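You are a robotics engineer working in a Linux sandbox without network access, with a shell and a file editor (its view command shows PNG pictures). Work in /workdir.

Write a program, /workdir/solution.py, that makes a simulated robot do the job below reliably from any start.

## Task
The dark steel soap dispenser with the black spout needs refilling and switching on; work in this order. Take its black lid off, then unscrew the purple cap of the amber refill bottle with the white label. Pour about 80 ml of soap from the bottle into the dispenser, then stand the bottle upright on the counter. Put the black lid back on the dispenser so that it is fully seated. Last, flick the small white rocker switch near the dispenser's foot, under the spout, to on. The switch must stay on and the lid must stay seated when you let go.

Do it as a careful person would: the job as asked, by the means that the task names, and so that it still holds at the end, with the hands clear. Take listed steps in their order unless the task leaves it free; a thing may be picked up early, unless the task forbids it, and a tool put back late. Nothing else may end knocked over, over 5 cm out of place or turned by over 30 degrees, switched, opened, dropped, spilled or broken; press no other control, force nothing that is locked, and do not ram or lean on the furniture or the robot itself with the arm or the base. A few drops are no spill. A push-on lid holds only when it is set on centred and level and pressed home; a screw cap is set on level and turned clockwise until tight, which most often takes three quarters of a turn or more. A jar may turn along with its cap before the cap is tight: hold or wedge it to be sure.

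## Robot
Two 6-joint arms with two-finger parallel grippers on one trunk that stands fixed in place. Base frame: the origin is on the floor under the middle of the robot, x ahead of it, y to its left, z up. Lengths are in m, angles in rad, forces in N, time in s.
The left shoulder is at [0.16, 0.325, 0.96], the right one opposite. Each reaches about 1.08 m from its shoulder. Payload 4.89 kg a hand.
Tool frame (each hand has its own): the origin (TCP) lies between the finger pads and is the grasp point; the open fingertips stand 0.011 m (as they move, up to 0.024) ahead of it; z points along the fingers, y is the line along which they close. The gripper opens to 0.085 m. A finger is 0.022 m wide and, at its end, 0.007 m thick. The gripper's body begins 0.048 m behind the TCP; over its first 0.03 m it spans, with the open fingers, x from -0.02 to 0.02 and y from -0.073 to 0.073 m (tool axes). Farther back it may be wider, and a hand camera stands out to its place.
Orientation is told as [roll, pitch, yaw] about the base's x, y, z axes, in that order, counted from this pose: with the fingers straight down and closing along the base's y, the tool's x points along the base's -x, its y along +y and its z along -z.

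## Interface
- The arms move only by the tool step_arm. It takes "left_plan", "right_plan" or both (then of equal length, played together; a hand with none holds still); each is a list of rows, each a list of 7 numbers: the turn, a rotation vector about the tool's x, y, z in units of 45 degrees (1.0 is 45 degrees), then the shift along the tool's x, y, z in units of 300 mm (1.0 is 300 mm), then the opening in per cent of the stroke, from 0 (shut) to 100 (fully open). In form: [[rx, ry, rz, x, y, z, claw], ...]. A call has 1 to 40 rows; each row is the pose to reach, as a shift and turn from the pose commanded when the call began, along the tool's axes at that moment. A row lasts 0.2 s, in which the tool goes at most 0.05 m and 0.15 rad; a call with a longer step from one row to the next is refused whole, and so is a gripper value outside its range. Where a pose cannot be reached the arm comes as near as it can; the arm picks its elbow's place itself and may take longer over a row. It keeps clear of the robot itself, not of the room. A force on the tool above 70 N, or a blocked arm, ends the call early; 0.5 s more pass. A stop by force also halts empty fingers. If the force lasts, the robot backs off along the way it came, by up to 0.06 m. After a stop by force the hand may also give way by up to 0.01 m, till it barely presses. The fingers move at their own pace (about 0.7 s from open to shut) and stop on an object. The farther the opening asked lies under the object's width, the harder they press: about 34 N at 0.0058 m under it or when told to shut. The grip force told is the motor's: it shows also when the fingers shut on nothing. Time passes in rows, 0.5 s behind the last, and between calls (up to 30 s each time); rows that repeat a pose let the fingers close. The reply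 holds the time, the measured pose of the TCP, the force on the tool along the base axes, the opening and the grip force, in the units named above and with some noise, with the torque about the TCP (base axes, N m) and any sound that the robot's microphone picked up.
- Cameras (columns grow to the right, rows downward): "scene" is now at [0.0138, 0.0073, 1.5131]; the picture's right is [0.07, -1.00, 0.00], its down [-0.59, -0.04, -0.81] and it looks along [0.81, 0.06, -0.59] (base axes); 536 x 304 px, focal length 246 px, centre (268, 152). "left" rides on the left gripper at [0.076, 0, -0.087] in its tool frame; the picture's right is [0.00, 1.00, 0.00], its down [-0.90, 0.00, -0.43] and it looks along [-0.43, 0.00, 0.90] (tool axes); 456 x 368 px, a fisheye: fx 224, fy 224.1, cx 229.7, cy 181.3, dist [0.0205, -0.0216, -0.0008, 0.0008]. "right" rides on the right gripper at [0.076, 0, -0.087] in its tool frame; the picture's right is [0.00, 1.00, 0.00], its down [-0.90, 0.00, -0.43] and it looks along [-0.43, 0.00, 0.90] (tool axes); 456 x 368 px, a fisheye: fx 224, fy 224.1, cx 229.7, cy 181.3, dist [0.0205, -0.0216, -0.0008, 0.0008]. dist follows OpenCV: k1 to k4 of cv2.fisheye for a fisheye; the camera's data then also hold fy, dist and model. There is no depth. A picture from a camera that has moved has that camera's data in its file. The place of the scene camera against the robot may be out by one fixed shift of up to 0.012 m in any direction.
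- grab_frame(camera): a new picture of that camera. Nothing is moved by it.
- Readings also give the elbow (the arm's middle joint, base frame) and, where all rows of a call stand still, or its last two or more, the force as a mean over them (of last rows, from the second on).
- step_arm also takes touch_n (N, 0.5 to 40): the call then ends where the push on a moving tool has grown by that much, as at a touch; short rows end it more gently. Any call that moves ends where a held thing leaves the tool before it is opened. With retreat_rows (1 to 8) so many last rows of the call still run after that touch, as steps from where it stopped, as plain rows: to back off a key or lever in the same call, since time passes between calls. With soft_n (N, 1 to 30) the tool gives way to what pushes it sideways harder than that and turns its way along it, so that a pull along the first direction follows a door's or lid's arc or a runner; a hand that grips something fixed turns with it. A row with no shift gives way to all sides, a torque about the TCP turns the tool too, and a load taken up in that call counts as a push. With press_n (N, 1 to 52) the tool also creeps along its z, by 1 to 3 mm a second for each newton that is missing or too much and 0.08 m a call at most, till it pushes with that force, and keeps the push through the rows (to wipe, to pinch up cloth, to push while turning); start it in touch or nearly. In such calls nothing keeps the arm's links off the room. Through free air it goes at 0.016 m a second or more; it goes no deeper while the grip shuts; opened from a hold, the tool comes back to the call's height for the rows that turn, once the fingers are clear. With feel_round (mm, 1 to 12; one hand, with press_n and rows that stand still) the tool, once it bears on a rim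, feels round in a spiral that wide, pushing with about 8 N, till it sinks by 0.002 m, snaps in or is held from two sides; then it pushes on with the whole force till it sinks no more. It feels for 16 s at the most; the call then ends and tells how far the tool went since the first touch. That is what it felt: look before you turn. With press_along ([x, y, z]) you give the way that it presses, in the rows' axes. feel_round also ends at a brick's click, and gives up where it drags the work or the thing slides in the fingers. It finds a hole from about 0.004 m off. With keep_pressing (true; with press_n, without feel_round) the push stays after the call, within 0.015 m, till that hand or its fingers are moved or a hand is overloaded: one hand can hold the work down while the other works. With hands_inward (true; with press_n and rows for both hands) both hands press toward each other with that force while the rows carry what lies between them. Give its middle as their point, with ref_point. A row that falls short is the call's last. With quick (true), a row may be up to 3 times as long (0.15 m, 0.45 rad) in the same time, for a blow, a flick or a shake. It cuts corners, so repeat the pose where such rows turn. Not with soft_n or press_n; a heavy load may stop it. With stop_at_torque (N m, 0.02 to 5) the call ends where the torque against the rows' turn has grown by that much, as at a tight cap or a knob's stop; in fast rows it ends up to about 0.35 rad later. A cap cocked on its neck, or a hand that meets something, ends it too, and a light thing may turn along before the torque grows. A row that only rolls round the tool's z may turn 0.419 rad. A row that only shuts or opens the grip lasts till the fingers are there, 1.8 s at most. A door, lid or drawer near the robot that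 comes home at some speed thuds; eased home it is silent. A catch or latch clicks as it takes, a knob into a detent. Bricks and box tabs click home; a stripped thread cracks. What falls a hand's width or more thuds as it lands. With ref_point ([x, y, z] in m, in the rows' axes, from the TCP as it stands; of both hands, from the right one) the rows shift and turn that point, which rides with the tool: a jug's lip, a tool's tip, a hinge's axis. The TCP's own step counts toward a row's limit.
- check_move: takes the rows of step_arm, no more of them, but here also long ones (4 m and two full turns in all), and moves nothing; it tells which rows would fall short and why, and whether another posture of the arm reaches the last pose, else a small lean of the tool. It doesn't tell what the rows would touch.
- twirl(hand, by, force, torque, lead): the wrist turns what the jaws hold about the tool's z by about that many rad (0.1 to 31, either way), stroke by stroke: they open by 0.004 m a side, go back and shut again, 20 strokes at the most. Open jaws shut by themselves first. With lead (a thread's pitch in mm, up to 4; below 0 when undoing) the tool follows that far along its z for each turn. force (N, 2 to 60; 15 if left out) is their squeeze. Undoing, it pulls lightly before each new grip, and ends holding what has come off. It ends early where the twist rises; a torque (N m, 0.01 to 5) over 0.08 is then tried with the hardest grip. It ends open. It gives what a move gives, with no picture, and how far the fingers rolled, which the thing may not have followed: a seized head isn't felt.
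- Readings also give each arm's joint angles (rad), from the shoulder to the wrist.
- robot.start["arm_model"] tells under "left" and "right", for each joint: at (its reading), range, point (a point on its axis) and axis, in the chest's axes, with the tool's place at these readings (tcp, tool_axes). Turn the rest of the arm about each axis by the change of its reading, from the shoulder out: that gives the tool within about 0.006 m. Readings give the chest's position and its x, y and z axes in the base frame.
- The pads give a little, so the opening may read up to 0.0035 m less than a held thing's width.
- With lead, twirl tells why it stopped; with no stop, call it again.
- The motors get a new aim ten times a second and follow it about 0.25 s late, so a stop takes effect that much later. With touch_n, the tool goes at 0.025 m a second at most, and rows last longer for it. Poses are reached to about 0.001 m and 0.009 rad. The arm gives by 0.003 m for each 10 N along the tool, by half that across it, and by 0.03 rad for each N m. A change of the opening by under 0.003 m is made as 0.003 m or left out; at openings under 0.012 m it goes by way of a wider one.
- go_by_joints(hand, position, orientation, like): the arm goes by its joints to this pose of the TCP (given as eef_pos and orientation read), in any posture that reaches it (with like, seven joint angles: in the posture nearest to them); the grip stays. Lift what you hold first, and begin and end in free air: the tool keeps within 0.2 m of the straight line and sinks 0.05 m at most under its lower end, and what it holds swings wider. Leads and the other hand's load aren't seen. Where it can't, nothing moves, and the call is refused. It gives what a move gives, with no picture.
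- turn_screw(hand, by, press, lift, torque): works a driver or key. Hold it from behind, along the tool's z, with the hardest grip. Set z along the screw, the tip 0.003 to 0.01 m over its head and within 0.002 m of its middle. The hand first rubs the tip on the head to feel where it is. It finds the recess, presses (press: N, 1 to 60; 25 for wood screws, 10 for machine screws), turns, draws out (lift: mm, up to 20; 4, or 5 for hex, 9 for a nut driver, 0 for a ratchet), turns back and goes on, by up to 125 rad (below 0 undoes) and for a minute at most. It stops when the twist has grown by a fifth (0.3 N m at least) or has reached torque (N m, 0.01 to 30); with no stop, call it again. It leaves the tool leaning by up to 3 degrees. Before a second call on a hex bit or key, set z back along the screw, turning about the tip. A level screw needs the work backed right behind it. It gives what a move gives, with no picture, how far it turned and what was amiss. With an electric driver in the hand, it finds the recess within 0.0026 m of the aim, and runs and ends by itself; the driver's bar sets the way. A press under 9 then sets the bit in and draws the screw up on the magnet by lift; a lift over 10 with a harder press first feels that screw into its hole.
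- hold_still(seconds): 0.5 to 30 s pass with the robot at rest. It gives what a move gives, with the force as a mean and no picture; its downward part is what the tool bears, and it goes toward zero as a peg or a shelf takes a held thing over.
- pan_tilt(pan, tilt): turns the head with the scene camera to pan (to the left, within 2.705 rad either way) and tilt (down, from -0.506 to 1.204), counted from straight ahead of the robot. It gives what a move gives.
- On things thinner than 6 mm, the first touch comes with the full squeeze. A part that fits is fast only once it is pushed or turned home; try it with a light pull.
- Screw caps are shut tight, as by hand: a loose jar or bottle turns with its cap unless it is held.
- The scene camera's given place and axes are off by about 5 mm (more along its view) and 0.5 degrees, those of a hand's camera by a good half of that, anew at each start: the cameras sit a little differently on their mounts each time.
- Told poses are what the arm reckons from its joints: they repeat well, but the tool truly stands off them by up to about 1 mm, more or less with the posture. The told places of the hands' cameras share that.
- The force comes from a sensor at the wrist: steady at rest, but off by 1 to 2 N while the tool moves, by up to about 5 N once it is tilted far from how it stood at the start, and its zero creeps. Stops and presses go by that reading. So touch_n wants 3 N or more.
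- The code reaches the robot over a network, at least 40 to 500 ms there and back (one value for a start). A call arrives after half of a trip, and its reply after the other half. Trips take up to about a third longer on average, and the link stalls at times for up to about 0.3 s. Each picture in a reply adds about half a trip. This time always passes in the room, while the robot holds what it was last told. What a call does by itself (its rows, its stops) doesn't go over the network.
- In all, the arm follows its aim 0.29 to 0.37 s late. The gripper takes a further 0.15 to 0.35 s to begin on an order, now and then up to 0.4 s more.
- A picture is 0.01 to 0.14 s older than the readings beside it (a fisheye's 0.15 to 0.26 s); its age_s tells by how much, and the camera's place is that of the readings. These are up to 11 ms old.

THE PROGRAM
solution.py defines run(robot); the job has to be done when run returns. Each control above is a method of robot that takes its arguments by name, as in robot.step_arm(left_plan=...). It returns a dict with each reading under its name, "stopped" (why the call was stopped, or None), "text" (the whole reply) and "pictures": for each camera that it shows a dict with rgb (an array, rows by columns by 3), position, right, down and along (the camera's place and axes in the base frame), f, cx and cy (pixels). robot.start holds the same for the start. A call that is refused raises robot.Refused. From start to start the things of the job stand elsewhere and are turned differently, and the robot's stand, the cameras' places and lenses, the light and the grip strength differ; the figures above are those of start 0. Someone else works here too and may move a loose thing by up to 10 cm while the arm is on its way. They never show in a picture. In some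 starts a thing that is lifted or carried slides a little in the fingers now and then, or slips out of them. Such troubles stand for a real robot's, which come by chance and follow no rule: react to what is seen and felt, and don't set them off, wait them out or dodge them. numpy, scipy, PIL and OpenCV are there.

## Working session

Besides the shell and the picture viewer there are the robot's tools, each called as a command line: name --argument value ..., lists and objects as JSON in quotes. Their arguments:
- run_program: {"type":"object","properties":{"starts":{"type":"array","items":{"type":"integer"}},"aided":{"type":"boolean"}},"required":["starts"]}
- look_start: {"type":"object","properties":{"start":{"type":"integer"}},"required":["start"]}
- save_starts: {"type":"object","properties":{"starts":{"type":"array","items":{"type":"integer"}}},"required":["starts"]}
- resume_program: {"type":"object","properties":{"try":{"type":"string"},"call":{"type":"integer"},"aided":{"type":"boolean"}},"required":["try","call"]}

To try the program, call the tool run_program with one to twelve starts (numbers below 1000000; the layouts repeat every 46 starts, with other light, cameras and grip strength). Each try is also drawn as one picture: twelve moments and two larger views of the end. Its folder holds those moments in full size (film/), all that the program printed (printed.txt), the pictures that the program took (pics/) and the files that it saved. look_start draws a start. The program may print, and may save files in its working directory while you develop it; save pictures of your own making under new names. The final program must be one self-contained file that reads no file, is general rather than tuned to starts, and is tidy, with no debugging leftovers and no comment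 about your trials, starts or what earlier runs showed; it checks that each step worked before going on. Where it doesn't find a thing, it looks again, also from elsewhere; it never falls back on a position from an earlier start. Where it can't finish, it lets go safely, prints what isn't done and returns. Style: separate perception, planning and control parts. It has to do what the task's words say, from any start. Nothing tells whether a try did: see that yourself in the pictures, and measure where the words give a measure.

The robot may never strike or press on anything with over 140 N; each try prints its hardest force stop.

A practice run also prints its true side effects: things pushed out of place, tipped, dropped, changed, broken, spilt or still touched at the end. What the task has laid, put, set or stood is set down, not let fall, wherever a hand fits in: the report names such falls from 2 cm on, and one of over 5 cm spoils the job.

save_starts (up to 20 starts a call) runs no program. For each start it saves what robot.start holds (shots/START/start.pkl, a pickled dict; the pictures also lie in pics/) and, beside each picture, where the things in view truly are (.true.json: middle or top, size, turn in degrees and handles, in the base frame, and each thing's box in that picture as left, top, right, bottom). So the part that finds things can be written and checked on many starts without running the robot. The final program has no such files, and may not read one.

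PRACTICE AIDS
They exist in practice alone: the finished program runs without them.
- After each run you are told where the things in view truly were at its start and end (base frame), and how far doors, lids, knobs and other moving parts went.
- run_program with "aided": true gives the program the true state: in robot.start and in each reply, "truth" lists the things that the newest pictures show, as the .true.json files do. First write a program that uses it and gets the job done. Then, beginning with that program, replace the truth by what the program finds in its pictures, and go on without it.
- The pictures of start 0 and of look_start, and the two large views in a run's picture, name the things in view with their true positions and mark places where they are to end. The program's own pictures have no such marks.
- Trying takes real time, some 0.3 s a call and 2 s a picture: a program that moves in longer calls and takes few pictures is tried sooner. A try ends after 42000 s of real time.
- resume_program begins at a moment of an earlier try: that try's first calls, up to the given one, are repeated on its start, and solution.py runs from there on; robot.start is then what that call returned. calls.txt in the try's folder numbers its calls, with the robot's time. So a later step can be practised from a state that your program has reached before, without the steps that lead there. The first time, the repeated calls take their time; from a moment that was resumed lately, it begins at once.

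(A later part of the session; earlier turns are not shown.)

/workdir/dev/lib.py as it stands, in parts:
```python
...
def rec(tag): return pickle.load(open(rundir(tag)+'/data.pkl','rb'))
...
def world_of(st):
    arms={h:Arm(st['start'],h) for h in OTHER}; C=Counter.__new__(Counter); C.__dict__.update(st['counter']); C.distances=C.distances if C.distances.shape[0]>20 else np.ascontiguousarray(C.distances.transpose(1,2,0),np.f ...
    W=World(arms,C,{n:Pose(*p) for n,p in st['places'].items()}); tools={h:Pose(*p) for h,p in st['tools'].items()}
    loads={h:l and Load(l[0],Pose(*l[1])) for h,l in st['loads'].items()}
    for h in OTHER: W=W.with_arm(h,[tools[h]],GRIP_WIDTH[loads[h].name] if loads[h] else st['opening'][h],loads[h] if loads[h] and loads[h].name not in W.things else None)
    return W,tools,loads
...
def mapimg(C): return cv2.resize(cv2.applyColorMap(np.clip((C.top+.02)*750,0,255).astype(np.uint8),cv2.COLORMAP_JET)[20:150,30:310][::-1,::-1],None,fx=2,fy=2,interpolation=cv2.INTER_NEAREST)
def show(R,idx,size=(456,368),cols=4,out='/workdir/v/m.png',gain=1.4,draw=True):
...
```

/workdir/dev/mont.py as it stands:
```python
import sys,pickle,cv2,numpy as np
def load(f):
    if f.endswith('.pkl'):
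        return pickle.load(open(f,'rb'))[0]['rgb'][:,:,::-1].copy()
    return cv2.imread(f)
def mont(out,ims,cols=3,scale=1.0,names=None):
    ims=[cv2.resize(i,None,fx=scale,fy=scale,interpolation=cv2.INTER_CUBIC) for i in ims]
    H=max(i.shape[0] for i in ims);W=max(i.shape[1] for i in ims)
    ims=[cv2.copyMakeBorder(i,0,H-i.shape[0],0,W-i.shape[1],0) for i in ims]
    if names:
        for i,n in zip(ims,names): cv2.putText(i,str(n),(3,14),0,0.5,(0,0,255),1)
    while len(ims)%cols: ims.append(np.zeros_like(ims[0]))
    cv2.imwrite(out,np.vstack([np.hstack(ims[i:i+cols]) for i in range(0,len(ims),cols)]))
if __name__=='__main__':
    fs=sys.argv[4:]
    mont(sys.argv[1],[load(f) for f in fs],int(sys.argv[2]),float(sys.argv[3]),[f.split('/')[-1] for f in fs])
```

View /workdir/runs/032_start19/film.png

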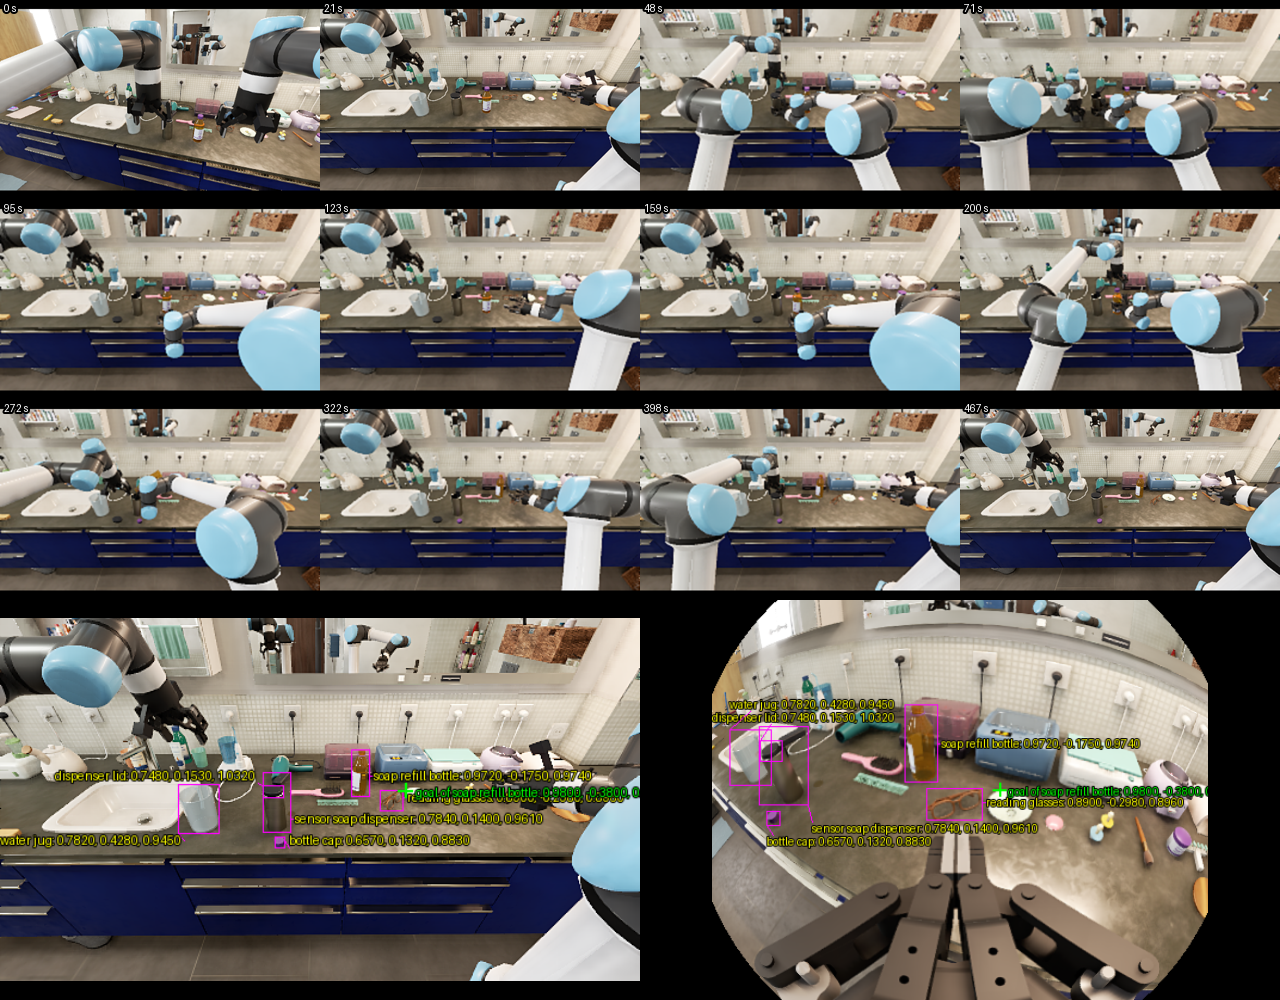

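```bash
cd /workdir/dev && cat parts/g_counter.py parts/h_arms.py
```

```text
class Counter:
    """A map of the counter top: where it is bare, where it ends, and how high the clutter stands."""

    CELL, TALL = 0.005, 0.30

    def __init__(self, views, level, things):
        """`things` are (shape, pose) pairs of the job's own things, which are left out of the map."""
        self.level, self.level_readings = level, [level]
        self.corner = np.array([0.35, -0.85, level])
        rows, columns = np.indices((200, 340))
        self.cells = self.corner + self.CELL * np.stack([rows, columns, 0 * rows], axis=-1)
        feet = np.array([pose.at for _, pose in things])
        from_feet = np.linalg.norm(self.cells[:, :, None, :2] - feet[:, :2], axis=-1).min(axis=-1)
        flats = [self.flatten(view, things) for view in views]
        inside = self.behind_edge(flats, feet)
        plains = [self.plain(image, known, inside & (from_feet < 0.2)) & inside for image, known in flats]
        hidden = ~np.any([known for _, known in flats], axis=0)
        bare = np.any(plains, axis=0) | (from_feet < 0.045) | (hidden & (from_feet < 0.12))
        bare = ndimage.binary_opening(ndimage.binary_closing(bare, np.ones((2, 2))), iterations=3) & inside
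        islands = ndimage.label(inside & ~bare)[0]
        bare |= inside & (np.bincount(islands.ravel())[islands] < 180) & (from_feet < 0.14)  # shadow or glare
        self.room = ndimage.distance_transform_edt(bare) * self.CELL
        self.top = np.where(inside, np.where(bare, 0.0, self.carve(views, plains)), -0.02)
        self.levels = np.array([-0.001, 0.02, 0.04, 0.06, 0.09, 0.12, 0.16, 0.2, 0.25, self.TALL + 0.001])
        distances = [ndimage.distance_transform_edt(self.top <= low) for low in np.r_[-0.01, 0.001, self.levels[1:-1]]]
        self.distances = np.dstack(distances).astype(np.float32) * self.CELL

    def note_level(self, level):
        self.level_readings.append(level)
        self.level = float(np.median(self.level_readings))

    def under(self, pose):
        """The pose at the height of the counter's top."""
        return Pose(np.r_[pose.at[:2], self.level], pose.axes)

    def flatten(self, view, things):
        """The view as if from straight above, and the cells that it shows."""
        mask = view.usable.copy()
        for shape, pose in things:
            view.blank_shape(mask, shape, pose)
        pixels = view.project(self.cells)
        return sample(view.colour, pixels), sample(cv2.erode(mask, np.ones((5, 5))), pixels, cv2.INTER_NEAREST) > 0

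    def behind_edge(self, flats, feet):
        """The cells beyond the front edge: the first long straight line between the things and the robot."""
        band = np.abs(self.cells[..., 1] - feet[:, 1].mean()) < 0.35
        steps, weights = [], []
        for image, known in flats:
            step = np.linalg.norm(np.gradient(np.log(image + 30), axis=0), axis=-1)
            steps.append((step / (step + 0.1))[known & band])
            weights.append(self.cells[known & band])
        steps, spots = np.concatenate(steps), np.vstack(weights)

        def profile(direction):
            bins = np.maximum(np.round(spots @ direction / self.CELL).astype(int), 0)
            return np.bincount(bins, steps) / (np.bincount(bins) + 20)

        inward = max((heading(angle) for angle in deg(np.arange(-20, 21))), key=lambda way: np.square(np.diff(profile(way))).sum())
        lines = profile(inward)[:int(((feet @ inward).min() - 0.03) / self.CELL)]
        self.edge = np.nonzero(lines > 0.55 * lines.max())[0].max() * self.CELL
        return self.cells @ inward > self.edge

    @staticmethod
    def plain(image, known, seed):
        """The cells that have the counter's own colour; glare may brighten it."""
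        if (known & seed).sum() < 50:
            return np.zeros_like(known)
        tone = np.log(image + 15)
        light = tone.mean(axis=-1)
        usual = known & seed & (light <= np.percentile(light[known & seed], 60))
        hue = tone - light[..., None]
        off_hue = np.linalg.norm(hue - np.median(hue[usual], axis=0), axis=-1)
        off_light = light - np.median(light[usual])
        rough = np.hypot(*np.gradient(light))
        return known & (off_hue < 0.085) & (off_light > -0.45) & (off_light < 0.6) & (rough < 0.11)

    def carve(self, views, plains):
        """For each cell, the lowest height over which some view looks past it onto bare counter."""
        top = np.full(self.cells.shape[:2], self.TALL)
        for view, plain in zip(views, plains):
            plain = ndimage.binary_opening(plain, iterations=1).astype(np.uint8)
            for height in np.arange(0.01, min(self.TALL, 0.8 * (view.eye[2] - self.level)), 0.01):
                stretch = (view.eye[2] - self.level) / (view.eye[2] - self.level - height)
                hits = (view.eye + (self.cells - view.eye) * stretch - self.corner) / self.CELL
                top = np.where(sample(plain, hits[..., 1::-1], cv2.INTER_NEAREST) > 0, np.minimum(top, height), top)
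        return ndimage.median_filter(top, 3)

    def look_up(self, table, points):
        cells = np.clip((np.asarray(points)[..., :2] - self.corner[:2]) / self.CELL, 0, np.array(self.top.shape) - 1)
        return sample(table, cells[..., ::-1])

    def room_at(self, points):
        """Distance to the nearest clutter or edge."""
        return self.look_up(self.room, points)

    def distance(self, points):
        """Distances of points in space from the counter's top, and from the clutter on it."""
        above = np.maximum(points[:, 2:] - self.level - self.levels, 0)
        distances = np.hypot(self.look_up(self.distances, points), above)
        return np.array([distances[:, 0], distances[:, 1:].min(axis=1)])

# ======================================================================================
# Planning: the arms and what they may run into
# ======================================================================================

LEFT, RIGHT = "left", "right"
OTHER = {LEFT: RIGHT, RIGHT: LEFT}
CAMERA_AT, CAMERA_TILT = np.array([0.076, 0.0, -0.087]), 0.445
MARGIN = 0.006  # the least clearance that a planned pose must have


def side_pose(at, azimuth, dip):
    """The tool pointing along an azimuth, dipped a little, with its camera on top."""
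    return Pose(np.asarray(at, float), axes_along(heading(azimuth) * np.cos(dip) - UP * np.sin(dip), UP))


def overhead_pose(at, camera_azimuth, lean=0.0):
    """The tool pointing down, or leaning toward the side that its camera is on."""
    return Pose(np.asarray(at, float), axes_along(-UP, heading(camera_azimuth)) @ turn([0, lean, 0]))


def viewing_pose(target, azimuth, slant, distance):
    """An overhead tool pose whose camera looks at a point along an azimuth, slanting from the vertical."""
    axes = overhead_pose(np.zeros(3), azimuth + np.pi, CAMERA_TILT - slant).axes
    sight = heading(azimuth) * np.sin(slant) - UP * np.cos(slant)
    return Pose(np.asarray(target) - sight * distance - axes @ CAMERA_AT, axes)


def side_viewing_pose(target, azimuth, slant, distance):
    """The same sight with the camera on top of the tool."""
    axes = side_pose(UP, azimuth, np.pi / 2 - slant - CAMERA_TILT).axes
    sight = heading(azimuth) * np.sin(slant) - UP * np.cos(slant)
    return Pose(np.asarray(target) - sight * distance - axes @ CAMERA_AT, axes)


class Arm:
    """Closed-form kinematics of one arm, elbow up. The right wrist is flipped so that its links
    lie above the tool in a grasp from the side."""

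    def __init__(self, start, hand):
        model = start["arm_model"][hand]
        points, axes = np.array(model["point"]), np.array(model["axis"])
        self.side = 1.0 if hand == RIGHT else -1.0
        self.base = points[0] + start["chest position"]
        self.range = np.array(model["range"])
        self.upper = np.linalg.norm(np.cross(points[3] - points[1], axes[1]))
        self.lower = np.linalg.norm(np.cross(points[4] - points[3], axes[1]))
        self.offset = abs((points[5] - points[0]) @ axes[1])
        self.drop = abs((points[6] - points[5]) @ axes[5])
        self.length = abs((model["tcp"] - points[5]) @ axes[6])

    def bearing(self, point):
        return azimuth_of(point - self.base)

    def joints(self, pose):
        """The seven joint readings at a pose, or None if it is out of reach."""
        z = pose.axes[:, 2]
        wrist = pose.at - z * self.length - self.base
        radius = np.hypot(wrist[0], wrist[1])
        if radius < 1.7 * self.offset:
            return None
        swing = azimuth_of(wrist) - self.side * np.arcsin(self.offset / radius)
        ahead, inward = heading(swing), self.side * heading(swing + np.pi / 2)
        bend = -self.side * np.arccos(np.clip(z @ inward, -1, 1))
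        pitch = np.arctan2(self.side * (z @ ahead), self.side * z[2])
        link = np.cos(pitch) * ahead - np.sin(pitch) * UP
        out, up = (wrist - link * self.drop) @ ahead, wrist[2] - link[2] * self.drop
        cosine = (out ** 2 + up ** 2 - self.upper ** 2 - self.lower ** 2) / (2 * self.upper * self.lower)
        if abs(cosine) > 1:
            return None
        elbow = np.arccos(cosine)
        lift = np.arctan2(out, up) - np.arctan2(self.lower * np.sin(elbow), self.upper + self.lower * cosine)
        middle = self.range[4].mean()
        roll = self.side * np.arctan2(link @ pose.axes[:, 1], -link @ pose.axes[:, 0])
        return np.array([self.side * swing, lift, 0, elbow, middle + wrap(lift + elbow - pitch - middle), bend, roll])

    def frames(self, joints):
        """The tool's pose, and the arm's tubes as (from, to, radius)."""
        swing, lift, _, elbow, nod, bend, roll = joints
        ahead, inward = heading(self.side * swing), self.side * heading(self.side * swing + np.pi / 2)
        pitch = lift + elbow - nod
        link = np.cos(pitch) * ahead - np.sin(pitch) * UP
        middle = self.base + self.upper * (np.sin(lift) * ahead + np.cos(lift) * UP)
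        first = middle + self.lower * (np.sin(lift + elbow) * ahead + np.cos(lift + elbow) * UP)
        second = first + inward * self.offset
        third = second + link * self.drop
        z = inward * np.cos(bend) - (np.sin(pitch) * ahead + np.cos(pitch) * UP) * np.sin(bend)
        tubes = [(middle, first, 0.045), (first - 0.025 * inward, second, 0.047), (second - 0.025 * link, third, 0.047),
                 (third - 0.025 * z, third + (self.length - 0.105) * z, 0.044)]
        return Pose(third + z * self.length, axes_along(z, turn(z * self.side * roll) @ -link)), tubes

    def slack(self, joints):
        """How far the arm is from a stretched elbow, a joint's stop, and a straight or folded wrist, as a length."""
        span = np.sqrt(self.upper ** 2 + self.lower ** 2 + 2 * self.upper * self.lower * np.cos(joints[3]))
        to_stops = np.minimum(joints - self.range[:, 0], self.range[:, 1] - joints)[[0, 1, 4, 5, 6]].min()
        return min(self.upper + self.lower - span - 0.001, 0.05 * to_stops, 0.1 * (abs(joints[5]) - deg(12)), 0.1 * (deg(143) - abs(joints[5])))

    def balls(self, joints, pose, width):
        """Balls (x, y, z, radius) that fill the arm; the last four are the fingers."""
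        steps = np.linspace(0, 1, 6)[:, None]
        links = [np.column_stack([a + (b - a) * steps, np.full(6, radius)]) for a, b, radius in self.frames(joints)[1]]
        tip, half = finger_reach(width), width / 2
        hand = [(0.084, 0, -0.102, 0.031), (0.05, 0, -0.115, 0.02)]
        for y, z, radius in ((0.02, -0.075, 0.022), (0.04 + 0.2 * width, -0.066, 0.018), (half + 0.014, tip - 0.056, 0.016),
                             (half + 0.005, tip - 0.032, 0.011), (half + 0.004, tip - 0.011, 0.011)):
            hand += [(0, y, z, radius), (0, -y, z, radius)]
        return np.vstack(links + [placed(np.array(hand), pose)])


def placed(balls, pose):
    return np.column_stack([pose.point(balls[:, :3]), balls[:, 3]])


def foot_balls(radii, x=0.0, size=0.007):
    return [(*point, size) for point in ring(np.subtract(radii, size), size, x, count=8)]


# What each thing fills where it stands, as rounded slabs: (x of the middle, half length, half width, rounding, bottom, top).
SLABS = {
    "dispenser": [(BODY_X, 0, 0, BODY_RADIUS, 0, RIM_HEIGHT + LID_HEIGHT), (0.07, 0.036, 0.014, 0.003, 0.146, SPOUT_TOP),
                  (0.04, 0.002, 0.01, 0.004, 0.015, RIM_HEIGHT)],
    "bottle": [(0, 0, 0, BOTTLE_RADIUS, 0, 0.152), (0, 0, 0, 0.022, 0, CAP_TOP)],
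    "beam": [(0.092, 0.02, 0.01, 0.005, 0, RIM_HEIGHT)],  # where the live sensor would see a hand
    "lid": [(0, 0, 0, LID_RADII[1], 0, LID_HEIGHT)],
    "cap": [(0, 0, 0, CAP_RADIUS, 0, CAP_TOP - CAP_BOTTOM)],
}
# What it fills when carried, as balls in its own frame.
CARRIED = {
    "dispenser": np.array([(BODY_X, 0, z, BODY_RADIUS) for z in (0.04, 0.07, 0.1, 0.13)] + foot_balls([BODY_RADIUS], BODY_X)
                          + [(x, 0, 0.162, 0.019) for x in (0.05, 0.072, 0.094)]),
    "bottle": np.array([(0, 0, z, BOTTLE_RADIUS) for z in (0.04, 0.07, 0.1, 0.13)] + foot_balls([BOTTLE_RADIUS])
                       + [(0, 0, 0.166, 0.021), (0, 0, 0.19, 0.014)]),
    "lid": np.array(foot_balls(LID_RADII)),
    "cap": np.array(foot_balls([CAP_RADIUS])),
}
FOOT_RADIUS = {"dispenser": 0.046, "bottle": BOTTLE_RADIUS, "lid": LID_RADII[1], "cap": CAP_RADIUS}


def distance_to(name, pose, points):
    x, y, z = pose.local(points).T
    gaps = []
    for middle, length, width, rounding, bottom, top in SLABS[name]:
        level = np.hypot(np.maximum(np.abs(x - middle) - length, 0), np.maximum(np.abs(y) - width, 0)) - rounding
        gaps.append(np.hypot(np.maximum(level, 0), np.maximum(np.maximum(bottom - z, z - top), 0)))
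    return np.min(gaps, axis=0)


def detours(start, goal, sidesteps):
    """Corners of ways between two poses, the plainest first: straight, backing off, over things, and at last stepping aside."""
    def over(first, last, rise):
        top = max(first.at[2], last.at[2]) + (rise or 0)
        return [first, last] if rise is None else [first, first.raised(top - first.at[2]), last.raised(top - last.at[2]), last]

    ways = itertools.product((0, 0.05, 0.1, 0.16), (0, 0.05, 0.1, 0.16), (None, 0, 0.03, 0.07, 0.12, 0.18))
    for back_out, back_in, rise in sorted(ways, key=lambda way: way[0] + way[1] + (-0.01 if way[2] is None else 2 * way[2])):
        yield over(start.backed(back_out), goal.backed(back_in), rise)
    dice = np.random.default_rng(0)
    for size in np.linspace(0.3, 1, sidesteps):
        first, last = (end.shifted(size * dice.uniform([-0.15, -0.15, -0.03], [0.15, 0.15, 0.1]) * (dice.random() < 0.7)) for end in (start, goal))
        yield over(first, last, None if dice.random() < 0.5 else 0.2 * size * dice.random())


@dataclass(frozen=True)
class Load:
    name: str
    seat: Pose  # the thing's pose in the tool's frame


@dataclass(frozen=True)
class World:
    """All that planning knows. `things` are those that stand free; `bulk` is the balls that each arm fills."""
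    arms: dict
    counter: Counter
    things: dict
    bulk: dict = field(default_factory=dict)
    allowance: float = 0.0  # is added to every clearance

    def having(self, **poses):
        """The same world with things put elsewhere, or taken out by None."""
        return replace(self, things={name: pose for name, pose in {**self.things, **poses}.items() if pose is not None})

    def without_arms(self):
        return replace(self, bulk={})

    def with_arm(self, hand, poses, width, load=None):
        """The same world with an arm filling all of some poses."""
        return replace(self, bulk={**self.bulk, hand: np.vstack([self.balls(hand, pose, width, load) for pose in poses])})

    def balls(self, hand, pose, width, load=None):
        joints = self.arms[hand].joints(pose)
        own = np.zeros((0, 4)) if joints is None else self.arms[hand].balls(joints, pose, width)
        return np.vstack([placed(CARRIED[load.name], pose @ load.seat), own]) if load else own

    def clearance(self, hand, poses, width, load=None, touching=(), enough=MARGIN):
        """The least room that an arm has over some poses; it stops early once that is under `enough`.
        The fingers may come as near as they like to the things named in `touching`, and a load to the bare counter."""
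        least, arm, others = np.inf, self.arms[hand], self.bulk.get(OTHER[hand], ())
        first = len(CARRIED[load.name]) if load else 0
        for pose in poses:
            joints = arm.joints(pose)
            if joints is None:
                return -1.0
            balls = self.balls(hand, pose, width, load)
            points, radii = balls[:, :3], balls[:, 3]
            over_top, from_clutter = self.counter.distance(points) - radii
            gaps = [arm.slack(joints), over_top[first:-4 if touching else None].min(), from_clutter.min()]
            for name, place in self.things.items():
                gaps.append((distance_to(name, place, points) - radii)[:-4 if name in touching else None].min())
            if len(others):
                gaps.append((cdist(points, others[:, :3]) - radii[:, None] - others[:, 3]).min() - 0.005)
            least = min(least, min(gaps) + self.allowance)
            if least < enough:
                break
        return least

    def spots_for(self, name, wish, clear_of=(), step=0.02, overhang=-0.012):
        """Places on bare counter where a thing can stand clear of the others and of some balls, the nearest first."""
        spots = grid_round(np.r_[wish[:2], self.counter.level], 0.6, step)
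        spots = spots[self.counter.room_at(spots) >= FOOT_RADIUS[name] - overhang]
        for spot in spots[np.argsort(np.linalg.norm(spots - wish, axis=1))]:
            own = placed(CARRIED[name][np.abs(CARRIED[name][:, 0]) < BODY_RADIUS], Pose(spot))
            gaps = [(distance_to(other, pose, own[:, :3]) - own[:, 3]).min() for other, pose in self.things.items() if other != name]
            if len(clear_of):
                gaps.append((cdist(own[:, :3], clear_of[:, :3]) - own[:, 3:] - clear_of[:, 3]).min())
            if min(gaps, default=1.0) >= 0.025:
                yield spot

    def route(self, hand, start, goal, width, load=None, touching=(), stride=0.035):
        """Poses that lead to a goal through free space, giving things a wide berth if possible, else a narrow one."""
        ends = [self.clearance(hand, [pose], width, load, touching) for pose in (start, goal)]
        if ends[1] < 0:
            return None
        for wanted, sidesteps in ((0.018, 0), (MARGIN, 400)):
            needed = min(wanted, min(ends) - 0.002)
            for corners in detours(start, goal, sidesteps):
                path = self.join(hand, [start, *corners, goal], stride)
                if path and self.keeps_clear(hand, path, width, load, touching, needed, wanted):
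                    return path
        return None

    def keeps_clear(self, hand, path, width, load, touching, near_ends, between):
        middle = [pose for pose in path if min(pose.gap_to(end)[0] for end in (path[0], path[-1])) > 0.07]
        return (self.clearance(hand, middle, width, load, touching, between) >= between
                and self.clearance(hand, path, width, load, touching, near_ends) >= near_ends)

    def join(self, hand, corners, stride):
        """Straight legs between corners; the wrist rolls the long way round where the short way meets its stop."""
        arm, path = self.arms[hand], [corners[0]]
        for corner in corners[1:]:
            before, after = arm.joints(path[-1]), arm.joints(corner)
            if before is None or after is None:
                return None
            stops = [corner]
            if abs(after[6] - before[6]) > 2.0:
                stops = [Pose(path[-1].at + (corner.at - path[-1].at) * part, arm.frames(before + (after - before) * part)[0].axes)
                         for part in (0.25, 0.5, 0.75)] + stops
            for stop in stops:
                if max(path[-1].gap_to(stop)) > 1e-5:
                    path += path[-1].line_to(stop, stride)
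        return path
```

```bash
cd /workdir/dev && cat parts/i_plans.py; cat lib.py
```

```text
# ======================================================================================
# Planning: grasps, places and the paths of the single steps
# ======================================================================================

AMPLE = 0.015  # clearance beyond which one pose is as good as another
STANDOFF, CAP_STANDOFF, LIFT = {LEFT: 0.065, RIGHT: 0.10}, 0.045, 0.008
LID_SEAT = Pose(UP * RIM_HEIGHT)
GRIP_WIDTH = {"dispenser": 0.072, "bottle": 0.063, "lid": 0.0684, "cap": 0.033}
STEADYING_GRIP = (0.068, deg(8))  # height of the TCP over the counter, and dip of the tool
BOTTLE_GRIP = (0.10, deg(5))
BODY_GRIP_HEIGHT, CAP_GRIP_HEIGHT = 0.134, 0.2075
BOTTLE_IN_HAND = Load("bottle", side_pose(UP * BOTTLE_GRIP[0], 0.0, BOTTLE_GRIP[1]).inverse())
OVERTURNING_LEANS = deg([-42, 72])  # of the tool, in taking an upturned lid up and in setting it down
POKE_HEIGHT, POKE_CORNER = 0.042, np.array([0.010, 0.006, 0.022])


def either_way(*degrees):
    return deg([0, *(sign * angle for angle in degrees for sign in (1, -1))])


def way_in(grasp, standoff):
    return [grasp.backed(distance) for distance in np.linspace(0, standoff, 5)]


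def roomiest(candidates, room):
    """The first candidate with ample room; else one with about the most; None if none has enough."""
    best, needed = None, MARGIN
    for candidate in candidates:
        found = room(candidate)
        if found >= AMPLE:
            return candidate
        if found >= needed:
            best, needed = candidate, found + 0.002
    return best


def at_a_pinch(plan, world, *arguments):
    """A plan with the usual clearance, or else with less: nothing stands exactly where it was meant to."""
    return plan(world, *arguments) or plan(replace(world, allowance=0.004), *arguments)


def grasp_room(world, hand, name, grasp, standoff=None):
    return world.clearance(hand, way_in(grasp, standoff or STANDOFF[hand]), WIDE_OPEN, touching=[name])


def holding_room(world, hand, load, place):
    """Room for holding a load just over a place."""
    grasp = (place @ load.seat.inverse()).raised(LIFT)
    return world.having(**{load.name: None}).clearance(hand, [grasp], GRIP_WIDTH[load.name], load, [load.name])


def setting_room(world, hand, load, place):
    """Room for setting a load down at a place and drawing the open hand back."""
    held = holding_room(world, hand, load, place)
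    return held if held < MARGIN else min(held, grasp_room(world.having(**{load.name: place}), hand, load.name, place @ load.seat.inverse()))


def can_carry(world, hand, load, start, place):
    goal = (place @ load.seat.inverse()).raised(LIFT)
    return world.having(**{load.name: None}).route(hand, start, goal, GRIP_WIDTH[load.name], load, [load.name]) is not None


SWINGS = either_way(10, 20, 30, 40, 50, 60, 70, 80)
SWINGS_DOWN = np.sort(SWINGS)[-4::-1]


def side_grasps(world, foot, height, dip, swings=SWINGS):
    bearing = world.arms[RIGHT].bearing(foot)
    return [side_pose(foot + UP * height, bearing + swing, dip) for swing in swings]


def lid_grips(lid, leans=either_way(10, 20, 30, 42), across=False):
    """Grips on the ends of the oval lid, or across it, with the lower corners of the fingertips a little above
    its underside. The more the tool leans, the nearer those come to the lid's middle."""
    grips, width = [], 2 * LID_RADII[0] if across else GRIP_WIDTH["lid"]
    for lean, side in itertools.product(leans, (np.pi, 0.0)):
        way, azimuth = -1 if lean < 0 else 1, lid.yaw + side + across * np.pi / 2
        corner = lid.at + UP * 0.003 + way * heading(azimuth) * (0.015 * abs(lean) - FINGER_HALF_WIDTH)
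        from_corner = np.array([way * FINGER_HALF_WIDTH, 0.0, -finger_reach(width)])
        grips.append(overhead_pose(corner, azimuth, lean) @ Pose(from_corner))
    return grips


def body_grips(dispenser):
    """Grips from above on the dispenser's body, with the spout between the fingers."""
    return [overhead_pose(dispenser.point((BODY_X, 0, BODY_GRIP_HEIGHT)), dispenser.yaw + side + swing, lean)
            for lean in either_way(15, 28) for swing in either_way(25) for side in (np.pi, 0.0)]


def plan_lid_pull(world):
    return roomiest(lid_grips(world.things["dispenser"] @ LID_SEAT), lambda grip: grasp_room(world, LEFT, "dispenser", grip))


def plan_steadying(world):
    """A side grasp on the dispenser that leaves the other hand room at the lid."""
    def room(grasp):
        own = grasp_room(world.without_arms(), RIGHT, "dispenser", grasp)
        return own if own >= MARGIN and plan_lid_pull(world.with_arm(RIGHT, [grasp], GRIP_WIDTH["dispenser"])) else -1.0

    return roomiest(side_grasps(world, world.things["dispenser"].point((BODY_X, 0, 0)), *STEADYING_GRIP), room)


def plan_lid_pick(world):
    """A grip on the lid where it lies that also serves to put it on."""
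    lid, seated = world.things["lid"], world.things["dispenser"] @ LID_SEAT
    return roomiest(lid_grips(lid), lambda grip: min(grasp_room(world, LEFT, "lid", grip),
                                                     grasp_room(world, LEFT, "dispenser", seated @ lid.inverse() @ grip)))


def plan_lid_fetch(world):
    """Any grip on the lid where it lies."""
    grips = lid_grips(world.things["lid"]) + lid_grips(world.things["lid"], across=True)
    return roomiest(grips, lambda grip: grasp_room(world, LEFT, "lid", grip))


def plan_overturning_grip(world):
    grips = lid_grips(world.things["lid"], OVERTURNING_LEANS[:1])
    return roomiest(grips, lambda grip: grasp_room(world, LEFT, "lid", grip))


def plan_overturning(world, load, tool):
    """A place where the held lid stands on its edge, leaning so far that it tips onto its other face when let go."""
    spots = itertools.islice(world.spots_for("lid", tool.at, step=0.03, overhang=-0.02), 120)
    for spot, swing in itertools.product(spots, either_way(15, 30, 45, 60)):
        azimuth = world.arms[LEFT].bearing(spot) + swing
        lid = overhead_pose(spot, azimuth, OVERTURNING_LEANS[1]) @ load.seat
        edge = min(lid.point(ring(LID_RADII, LID_HEIGHT)), key=lambda point: point[2])
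        place = lid.shifted(spot + LID_RADII[0] * heading(azimuth) - edge)
        if (setting_room(world, LEFT, load, place) >= MARGIN and plan_lid_fetch(world.having(lid=Pose.standing(spot, azimuth)))
                and can_carry(world, LEFT, load, tool, place)):
            return place
    return None


def plan_bottle_grasp(world, swings=SWINGS):
    grasps = side_grasps(world, world.things["bottle"].at, *BOTTLE_GRIP, swings)
    return roomiest(grasps, lambda grasp: grasp_room(world, RIGHT, "bottle", grasp))


def plan_twist(world):
    """A grip on the cap from which the wrist can roll all the way round."""
    bottle = world.things["bottle"]
    bearing = world.arms[LEFT].bearing(bottle.at)
    grips = [Pose(bottle.point(UP * CAP_GRIP_HEIGHT), axes_along(-bottle.axes[:, 2], -heading(bearing + roll))) for roll in either_way(50, 100, 140)]
    fits = grasp_room(world, LEFT, "bottle", grips[0], CAP_STANDOFF) >= MARGIN
    return grips[0] if fits and world.clearance(LEFT, grips, 0.05, touching=["bottle"]) >= MARGIN else None


def bottle_places(world, load, spot, swings=SWINGS):
    """The held bottle upright on a spot, for each direction that the hand may come from."""
    grasps = side_grasps(world, spot, 0, 0, swings)
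    return [Pose.standing(spot, azimuth_of(grasp.axes[:, 2]) - azimuth_of(load.seat.axes[2])) for grasp in grasps]


def plan_bottle_place(world, load, spots, suits=lambda world: True):
    """The first of some spots on which the held bottle can be stood, and which suits what follows."""
    for spot in spots:
        if suits(world.without_arms().having(bottle=Pose(spot))):
            place = roomiest(bottle_places(world, load, spot), lambda place: setting_room(world, RIGHT, load, place))
            if place and suits(world.having(bottle=place).with_arm(RIGHT, [place @ load.seat.inverse()], GRIP_WIDTH["bottle"])):
                return place
    return None


def plan_twist_place(world, load=BOTTLE_IN_HAND):
    """A place where the other hand reaches the cap. As the bottle stays in the hand, that may be at the counter's edge."""
    dispenser = world.things["dispenser"].at
    spots = (spot for overhang in (-0.012, 0.008) for spot in world.spots_for("bottle", dispenser - [0, 0.2, 0], (), 0.015, overhang)
             if spot[1] < dispenser[1])
    return plan_bottle_place(world, load, spots, plan_twist)


def plan_bottle_turn(world, load):
    """A place nearer to the dispenser, where both cameras get at the bottle, and a good turn, clockwise if possible."""
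    here = world.things["bottle"]
    spots = itertools.islice(world.spots_for("bottle", (here.at + world.things["dispenser"].at) / 2, step=0.04), 80)
    places = (place for spot in spots for place in bottle_places(world, load, spot, -SWINGS_DOWN) if abs(wrap(place.yaw - here.yaw)) > deg(45))
    return next((place for place in places if setting_room(world, RIGHT, load, place) >= AMPLE), None)


def plan_rest(world, hand, load, tool, wish, clear_of, suits):
    """A place on the counter near `wish` for what a hand holds at `tool`, which suits what follows."""
    def room(place):
        found = setting_room(world, hand, load, place)
        above = (place @ load.seat.inverse()).at[:2]
        found = min(found, world.clearance(hand, [Pose(np.r_[above, tool.at[2]], tool.axes)], GRIP_WIDTH[load.name], load) + MARGIN)
        if found < MARGIN or not suits(world.without_arms().having(**{load.name: place})):
            return -1.0
        return found if can_carry(world, hand, load, tool, place) else -1.0

    spots = itertools.islice(world.spots_for(load.name, wish, clear_of), 200)
    return roomiest((Pose.standing(spot, (tool @ load.seat).yaw + swing) for spot in spots for swing in either_way(45, 90)), room)


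def plan_body_grip(world, goal):
    """A grip with which the dispenser can be taken up where it stands and set down at a goal."""
    def room(grip):
        found = grasp_room(world, LEFT, "dispenser", grip)
        return found if found < MARGIN else min(found, moving_room(world, grip, goal, setting_room))

    return roomiest(body_grips(world.things["dispenser"]), room)


def moving_room(world, grip, goal, room_at_goal):
    """Room at the goal for the dispenser in a grip; none if the wrist would meet its stop on the way."""
    load, arm = Load("dispenser", grip.inverse() @ world.things["dispenser"]), world.arms[LEFT]
    room = room_at_goal(world, LEFT, load, goal)
    return room if room >= MARGIN and abs(arm.joints(grip)[6] - arm.joints(goal @ load.seat.inverse())[6]) < np.pi else -1.0


def plan_dispenser_place(world, needs):
    """The nearest place to which the dispenser can be moved so that all the planners in `needs` find a way."""
    here = world.things["dispenser"]
    for spot in itertools.islice(world.spots_for("dispenser", here.at, step=0.03), 150):
        for swing in either_way(45, 90):
            place = Pose.standing(spot, here.yaw + swing)
            farther = place.shifted(0.015 * heading(world.arms[RIGHT].bearing(spot)))
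            if all(need(world.having(dispenser=pose, bottle=None)) for pose in (farther, place) for need in needs) and plan_body_grip(world, place):
                return place
    return None


def plan_way_home(world, home):
    """The dispenser's own place, or else the nearest one to which it can be moved."""
    spots = itertools.chain([home.at], itertools.islice(world.spots_for("dispenser", home.at, step=0.015), 100))
    places = (Pose.standing(spot, home.yaw + swing) for spot in spots for swing in either_way(15))
    return next((place for place in places if plan_body_grip(world, place)), None)


STEEPEST = deg(RETAINED[0][1])


def tilt_leaving(millilitres):
    return deg(np.interp(millilitres, *zip(*RETAINED)))


@dataclass(frozen=True)
class Pour:
    """A way to pour: the hand points along `azimuth` and rolls so that the mouth goes to its left (`side` 1) or right (-1)."""
    azimuth: float
    side: int
    rise: float

    def pose(self, dispenser, seat, tilt):
        toward = heading(self.azimuth + self.side * np.pi / 2)
        axes = turn(np.cross(UP, toward) * tilt) @ turn(UP * (self.azimuth - azimuth_of(seat.axes[2])))
        height = RIM_HEIGHT + 0.046 + self.rise + 0.05 * max(np.cos(tilt), 0)
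        mouth = dispenser.point((BODY_X, 0, height)) - toward * np.interp(tilt, deg([0, 40, 60, 70]), [0.14, 0.08, 0.02, 0.003])
        return Pose(mouth - axes[:, 2] * MOUTH_HEIGHT, axes) @ seat.inverse()

    def sweep(self, dispenser, seat):
        return [self.pose(dispenser, seat, tilt) for tilt in deg([100, 0, 126, 80, 60, 40, 20])]


def possible_pours(world, load):
    world, dispenser = world.having(bottle=None).without_arms(), world.things["dispenser"]
    bearing = world.arms[RIGHT].bearing(dispenser.at)
    pours = [Pour(bearing + swing, side, rise) for rise in (0.0, 0.016) for side in (1, -1) for swing in either_way(15, 30, 45, 60)]
    return (pour for pour in pours if world.clearance(RIGHT, pour.sweep(dispenser, load.seat), GRIP_WIDTH["bottle"], load, enough=0.008) >= 0.008)


def plan_pour(world):
    return next(possible_pours(world, BOTTLE_IN_HAND), None)


def plan_watched_pour(world, load, tool, passed_over=0):
    """A pour for the bottle held at `tool`, and poses from which the other hand can watch the dispenser meanwhile.
    The first few pours may be `passed_over` until the others have been considered."""
    dispenser, pours = world.things["dispenser"], list(possible_pours(world, load))
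    for pour in pours[passed_over:] + pours[:passed_over]:
        busy = world.with_arm(RIGHT, pour.sweep(dispenser, load.seat) + [tool], GRIP_WIDTH["bottle"], load)
        looks = [look for distance, slant in ((0.32, 48), (0.4, 60), (0.48, 45))
                 for look in plan_looks(busy, LEFT, dispenser.at + UP * 0.1, distance, deg(slant))]
        if looks:
            return pour, looks
    return None


@dataclass(frozen=True)
class Poke:
    """A push on the rocker's upper half with one corner of the shut fingers. The hand comes from the side, at
    `angle` to the push, so that it is never under the spout, whose sensor would let soap out."""
    angle: float

    def pose(self, dispenser, depth=0.0, height=POKE_HEIGHT):
        inward = -dispenser.axes[:, 0]
        axes = turn(np.cross(UP, inward) * deg(14)) @ side_pose(UP, azimuth_of(inward) + self.angle, deg(8)).axes
        return Pose(dispenser.point((SWITCH_X - depth, 0, height)) - axes @ (POKE_CORNER * [1, np.sign(self.angle), 1]), axes)

    def ready(self, dispenser):
        return self.pose(dispenser, -0.013)

    def sweep(self, dispenser):
        return way_in(self.ready(dispenser), 0.07) + [self.pose(dispenser)]


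def plan_poke(world):
    return roomiest([Poke(deg(angle)) for angle in (65, -65, 58, -58, 72, -72)],
                    lambda poke: world.clearance(RIGHT, poke.sweep(world.things["dispenser"]), 0.0, touching=["dispenser"]))


def plan_switching(world, grips=None):
    """The grip that holds the dispenser, the place and turn at which the switch can be reached, and the poke."""
    world, here = world.without_arms(), world.things["dispenser"]
    grips = grips or [grip for grip in body_grips(here) if grasp_room(world, LEFT, "dispenser", grip) >= MARGIN]
    spots = itertools.chain([here.at], itertools.islice(world.spots_for("dispenser", here.at, step=0.04), 60))
    for spot, swing in itertools.product(spots, either_way(*range(15, 166, 15))):
        place = Pose.standing(spot, here.yaw + swing)
        moved = world.having(dispenser=place)
        if plan_poke(moved):
            for grip in grips:
                if moving_room(world, grip, place, holding_room) >= MARGIN:
                    poke = plan_poke(moved.with_arm(LEFT, [place @ here.inverse() @ grip], GRIP_WIDTH["dispenser"]))
                    if poke:
                        return grip, place, poke
    return None


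def plan_looks(world, hand, target, distance, slant):
    """Poses from which a hand's camera has a free sight of a point, from all round; those from the arm's own side first."""
    bearing, looks = world.arms[hand].bearing(target), []
    for swing in either_way(50, 80, 25):
        pose = viewing_pose(target, bearing + swing, slant, distance) if hand == LEFT else side_viewing_pose(target, bearing + swing, slant, distance)
        sight = np.linspace(pose.point(CAMERA_AT), target, 12)[:-3]
        blocks = [distance_to(name, place, sight).min() for name, place in world.things.items()]
        blocks += [(cdist(sight, balls[:, :3]) - balls[:, 3]).min() for owner, balls in world.bulk.items() if owner != hand]
        if min(blocks, default=1.0) > 0.004 and world.clearance(hand, [pose], WIDE_OPEN, enough=AMPLE) >= AMPLE:
            looks.append(pose)
    return looks
import sys,glob,pickle,os,time
sys.path.insert(0,'/workdir/dev')
from mont import mont
for _f in sorted(glob.glob('/workdir/dev/parts/*.py')): exec(compile(open(_f).read(),_f,'exec'))
np.set_printoptions(precision=4, suppress=True, linewidth=200)
def data():
    out={}
    for f in sorted(glob.glob('/workdir/runs/01[12]_start*/data.pkl')):
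        out[int(f.split('start')[1].split('/')[0])]={k:v for k,v in pickle.load(open(f,'rb')).items() if isinstance(v,dict)}
    return out
def mkview(e,mount=np.zeros(3)):
    if e['pic'].get('model')!='fisheye': return View(e['pic'])
    return View(e['pic'],Pose(*e['pose']),e['width'],mount)
def tdisp(T):
    d=T['sensor soap dispenser']; sp=np.radians(d['yaw']-90)
    c=np.array(d['centre'])-0.0375*heading(sp)
    if 'dispenser lid' in T and np.linalg.norm(c[:2]-T['dispenser lid']['centre'][:2])<.002: c=(c+T['dispenser lid']['centre'])/2
    c[2]=0.875; return Pose.standing(c,sp)
def tbot(T):
    c=np.array(T['soap refill bottle']['centre']); c[2]-=0.099; return Pose.standing(c)
def overlay(v,P,box=None,k=4,pad=12,col=(0,0,255),gain=1.0):
    uv=v.project(P) if P.shape[-1]==3 else P
    if box is None:
        lo=np.maximum(uv.min(0)-pad,0).astype(int); hi=np.minimum(uv.max(0)+pad,v.rgb.shape[1::-1]).astype(int)
    else: lo,hi=np.array(box[:2]),np.array(box[2:])
    im=(255*(v.rgb[lo[1]:hi[1],lo[0]:hi[0],::-1]/255.)**(1/gain)).astype(np.uint8)
    im=cv2.resize(im,None,fx=k,fy=k,interpolation=cv2.INTER_CUBIC)
    for u in uv: cv2.circle(im,tuple(np.round((u-lo+0.5)*k-0.5).astype(int).tolist()),1,col,-1)
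    return im
def rundir(tag): return sorted(glob.glob(f'/workdir/runs/*{tag}'))[-1]
def rec(tag): return pickle.load(open(rundir(tag)+'/data.pkl','rb'))
def rview(e): return View(e['pic'],Pose(*e['tool']),e['width'],e['mount']) if e['tool'] else View(e['pic'])
def world_of(st):
    arms={h:Arm(st['start'],h) for h in OTHER}; C=Counter.__new__(Counter); C.__dict__.update(st['counter']); C.distances=C.distances if C.distances.shape[0]>20 else np.ascontiguousarray(C.distances.transpose(1,2,0),np.float32)
    W=World(arms,C,{n:Pose(*p) for n,p in st['places'].items()}); tools={h:Pose(*p) for h,p in st['tools'].items()}
    loads={h:l and Load(l[0],Pose(*l[1])) for h,l in st['loads'].items()}
    for h in OTHER: W=W.with_arm(h,[tools[h]],GRIP_WIDTH[loads[h].name] if loads[h] else st['opening'][h],loads[h] if loads[h] and loads[h].name not in W.things else None)
    return W,tools,loads
def why(W,hand,pose,width,load=None,touching=()):
    j=W.arms[hand].joints(pose)
    if j is None: return 'unreachable'
    b=W.balls(hand,pose,width,load); P,r=b[:,:3],b[:,3]; top,cl=W.counter.distance(P)-r
    g={'top':top,'clutter':cl,**{n:(distance_to(n,p,P)-r)[:-4 if n in touching else None] for n,p in W.things.items()}}
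    o=W.bulk.get(OTHER[hand],())
    if len(o): g['other']=(cdist(P,o[:,:3])-r[:,None]-o[:,3]).min(axis=1)-.005
    return {'slack':round(float(W.arms[hand].slack(j)),3),**{k:(round(float(v.min()),3),int(v.argmin())) for k,v in g.items()}}
def mapimg(C): return cv2.resize(cv2.applyColorMap(np.clip((C.top+.02)*750,0,255).astype(np.uint8),cv2.COLORMAP_JET)[20:150,30:310][::-1,::-1],None,fx=2,fy=2,interpolation=cv2.INTER_NEAREST)
def show(R,idx,size=(456,368),cols=4,out='/workdir/v/m.png',gain=1.4,draw=True):
    ims=[]
    for i in idx:
        e=R['views'][i]; v=rview(e); im=(255*(v.rgb[...,::-1]/255.)**(1/gain)).astype(np.uint8); im=cv2.resize(im,None,fx=2,fy=2,interpolation=cv2.INTER_CUBIC)
        for kind,name,at,axes in e.get('tags',[]) if draw else []:
            P,_,_={'lid':LID,'cap':CAP,'bottle':OPEN_BOTTLE,'dispenser':OPEN_DISPENSER}[name].edges(Pose(at,axes),v.eye,.006)
            for u in v.project(P): cv2.circle(im,tuple(np.round(u*2+.5).astype(int).tolist()),2,(0,0,255),-1)
        im=cv2.resize(im,size,interpolation=cv2.INTER_AREA); cv2.putText(im,str(i),(4,16),0,.6,(0,255,0),2); ims.append(im)
    while len(ims)%cols: ims.append(ims[0]*0)
    cv2.imwrite(out,np.vstack([np.hstack(ims[k:k+cols]) for k in range(0,len(ims),cols)]))
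_NM = {'dispenser': 'sensor soap dispenser', 'bottle': 'soap refill bottle', 'lid': 'dispenser lid', 'cap': 'bottle cap'}
def true(e,name):
    t=e['truth'].get(_NM[name]); c=np.array(t['centre'],float)
    if name=='dispenser':
        yaw=np.radians(t['yaw']-90); c=c-0.0375*heading(yaw); c[2]-=0.086; return Pose.standing(c,yaw)
    return Pose.standing(c-UP*{'bottle':0.099,'lid':0.007,'cap':0.008}[name],np.radians(t.get('yaw',0)-90))
def unwrap(v,p,top=.09,r=.033,step=.0002,n=220):
    a=azimuth_of(v.eye-p.at); z=np.arange(top,-.005,-step); ang=a+deg(np.linspace(-80,80,n))
    Wl=np.stack(np.broadcast_arrays(r*np.cos(ang),r*np.sin(ang),z[:,None]),-1)
    im=sample(v.rgb,v.project(p.point(Wl)),cv2.INTER_CUBIC)[...,::-1]; im=(255*(im/255.)**(1/1.4)).astype(np.uint8).copy()
    for h in range(0,int(top*1000),10): y=int((top-h/1000)/step); cv2.line(im,(0,y),(6,y),(0,255,0)); cv2.putText(im,str(h),(8,y+4),0,.35,(0,255,0))
    return im
```

```bash
cd /workdir/dev && cat > x5.py <<'E'
exec(open('lib.py').read())
R=rec('032_start19')
print(R['states'].keys() if isinstance(R['states'],dict) else len(R['states']))
st=R['states']['seat_lid'] if isinstance(R['states'],dict) else R['states'][-1]
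W,tools,loads=world_of(st)
C=W.counter
im=mapimg(C)
def px(p):
    r=(p[0]-C.corner[0])/C.CELL; c=(p[1]-C.corner[1])/C.CELL
    return int((309-c)*2),int((149-r)*2)
for n,p in W.things.items(): cv2.circle(im,px(p.at),8,(255,255,255),1); print(n,p.at)
cv2.circle(im,px((.89,-.298)),4,(0,255,255),1)
im=cv2.resize(im,None,fx=2,fy=2,interpolation=cv2.INTER_NEAREST)
show(R,[0,1,2,3,4],size=(456,368),cols=3,draw=False)
m=cv2.imread('/workdir/v/m.png')
pad=np.zeros((im.shape[0],m.shape[1],3),np.uint8); pad[:,:im.shape[1]]=im
cv2.imwrite('/workdir/v/m.png',np.vstack([m,pad]))
E
python3 x5.py; grep -n "set down\|glasses" ../runs/032_start19/log.txt | head -20
```

```text
7
19:[37 75] set down left [0.675, 0.288, 0.874] -20.0 F [0.7, -0.6, 0.5] 0.3s
40:[76 146] set down right [0.759, 0.011, 0.874] -55.0 F [-3.4, 0.5, 0.8] 0.4s
64:[118 245] set down left [0.657, 0.132, 0.874] -90.0 F [0.6, 0.4, 1.2] 0.2s
80:[146 310] set down right [0.969, -0.174, 0.874] -37.0 F [-2.5, 0.1, -0.5] 0.9s
115:[208 414] set down left [0.745, 0.157, 0.874] -35.0 F [0.6, 0.4, -2.1] 0.7s
127:[231 459] set down left [0.748, 0.155, 0.874] -20.0 F [-0.2, -0.2, -1.6] 0.7sTraceback (most recent call last):
  File "/workdir/dev/x5.py", line 5, in <module>
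    W,tools,loads=world_of(st)
                  ~~~~~~~~^^^^
  File "<string>", line 34, in world_of
TypeError: tuple indices must be integers or slices, not str
```

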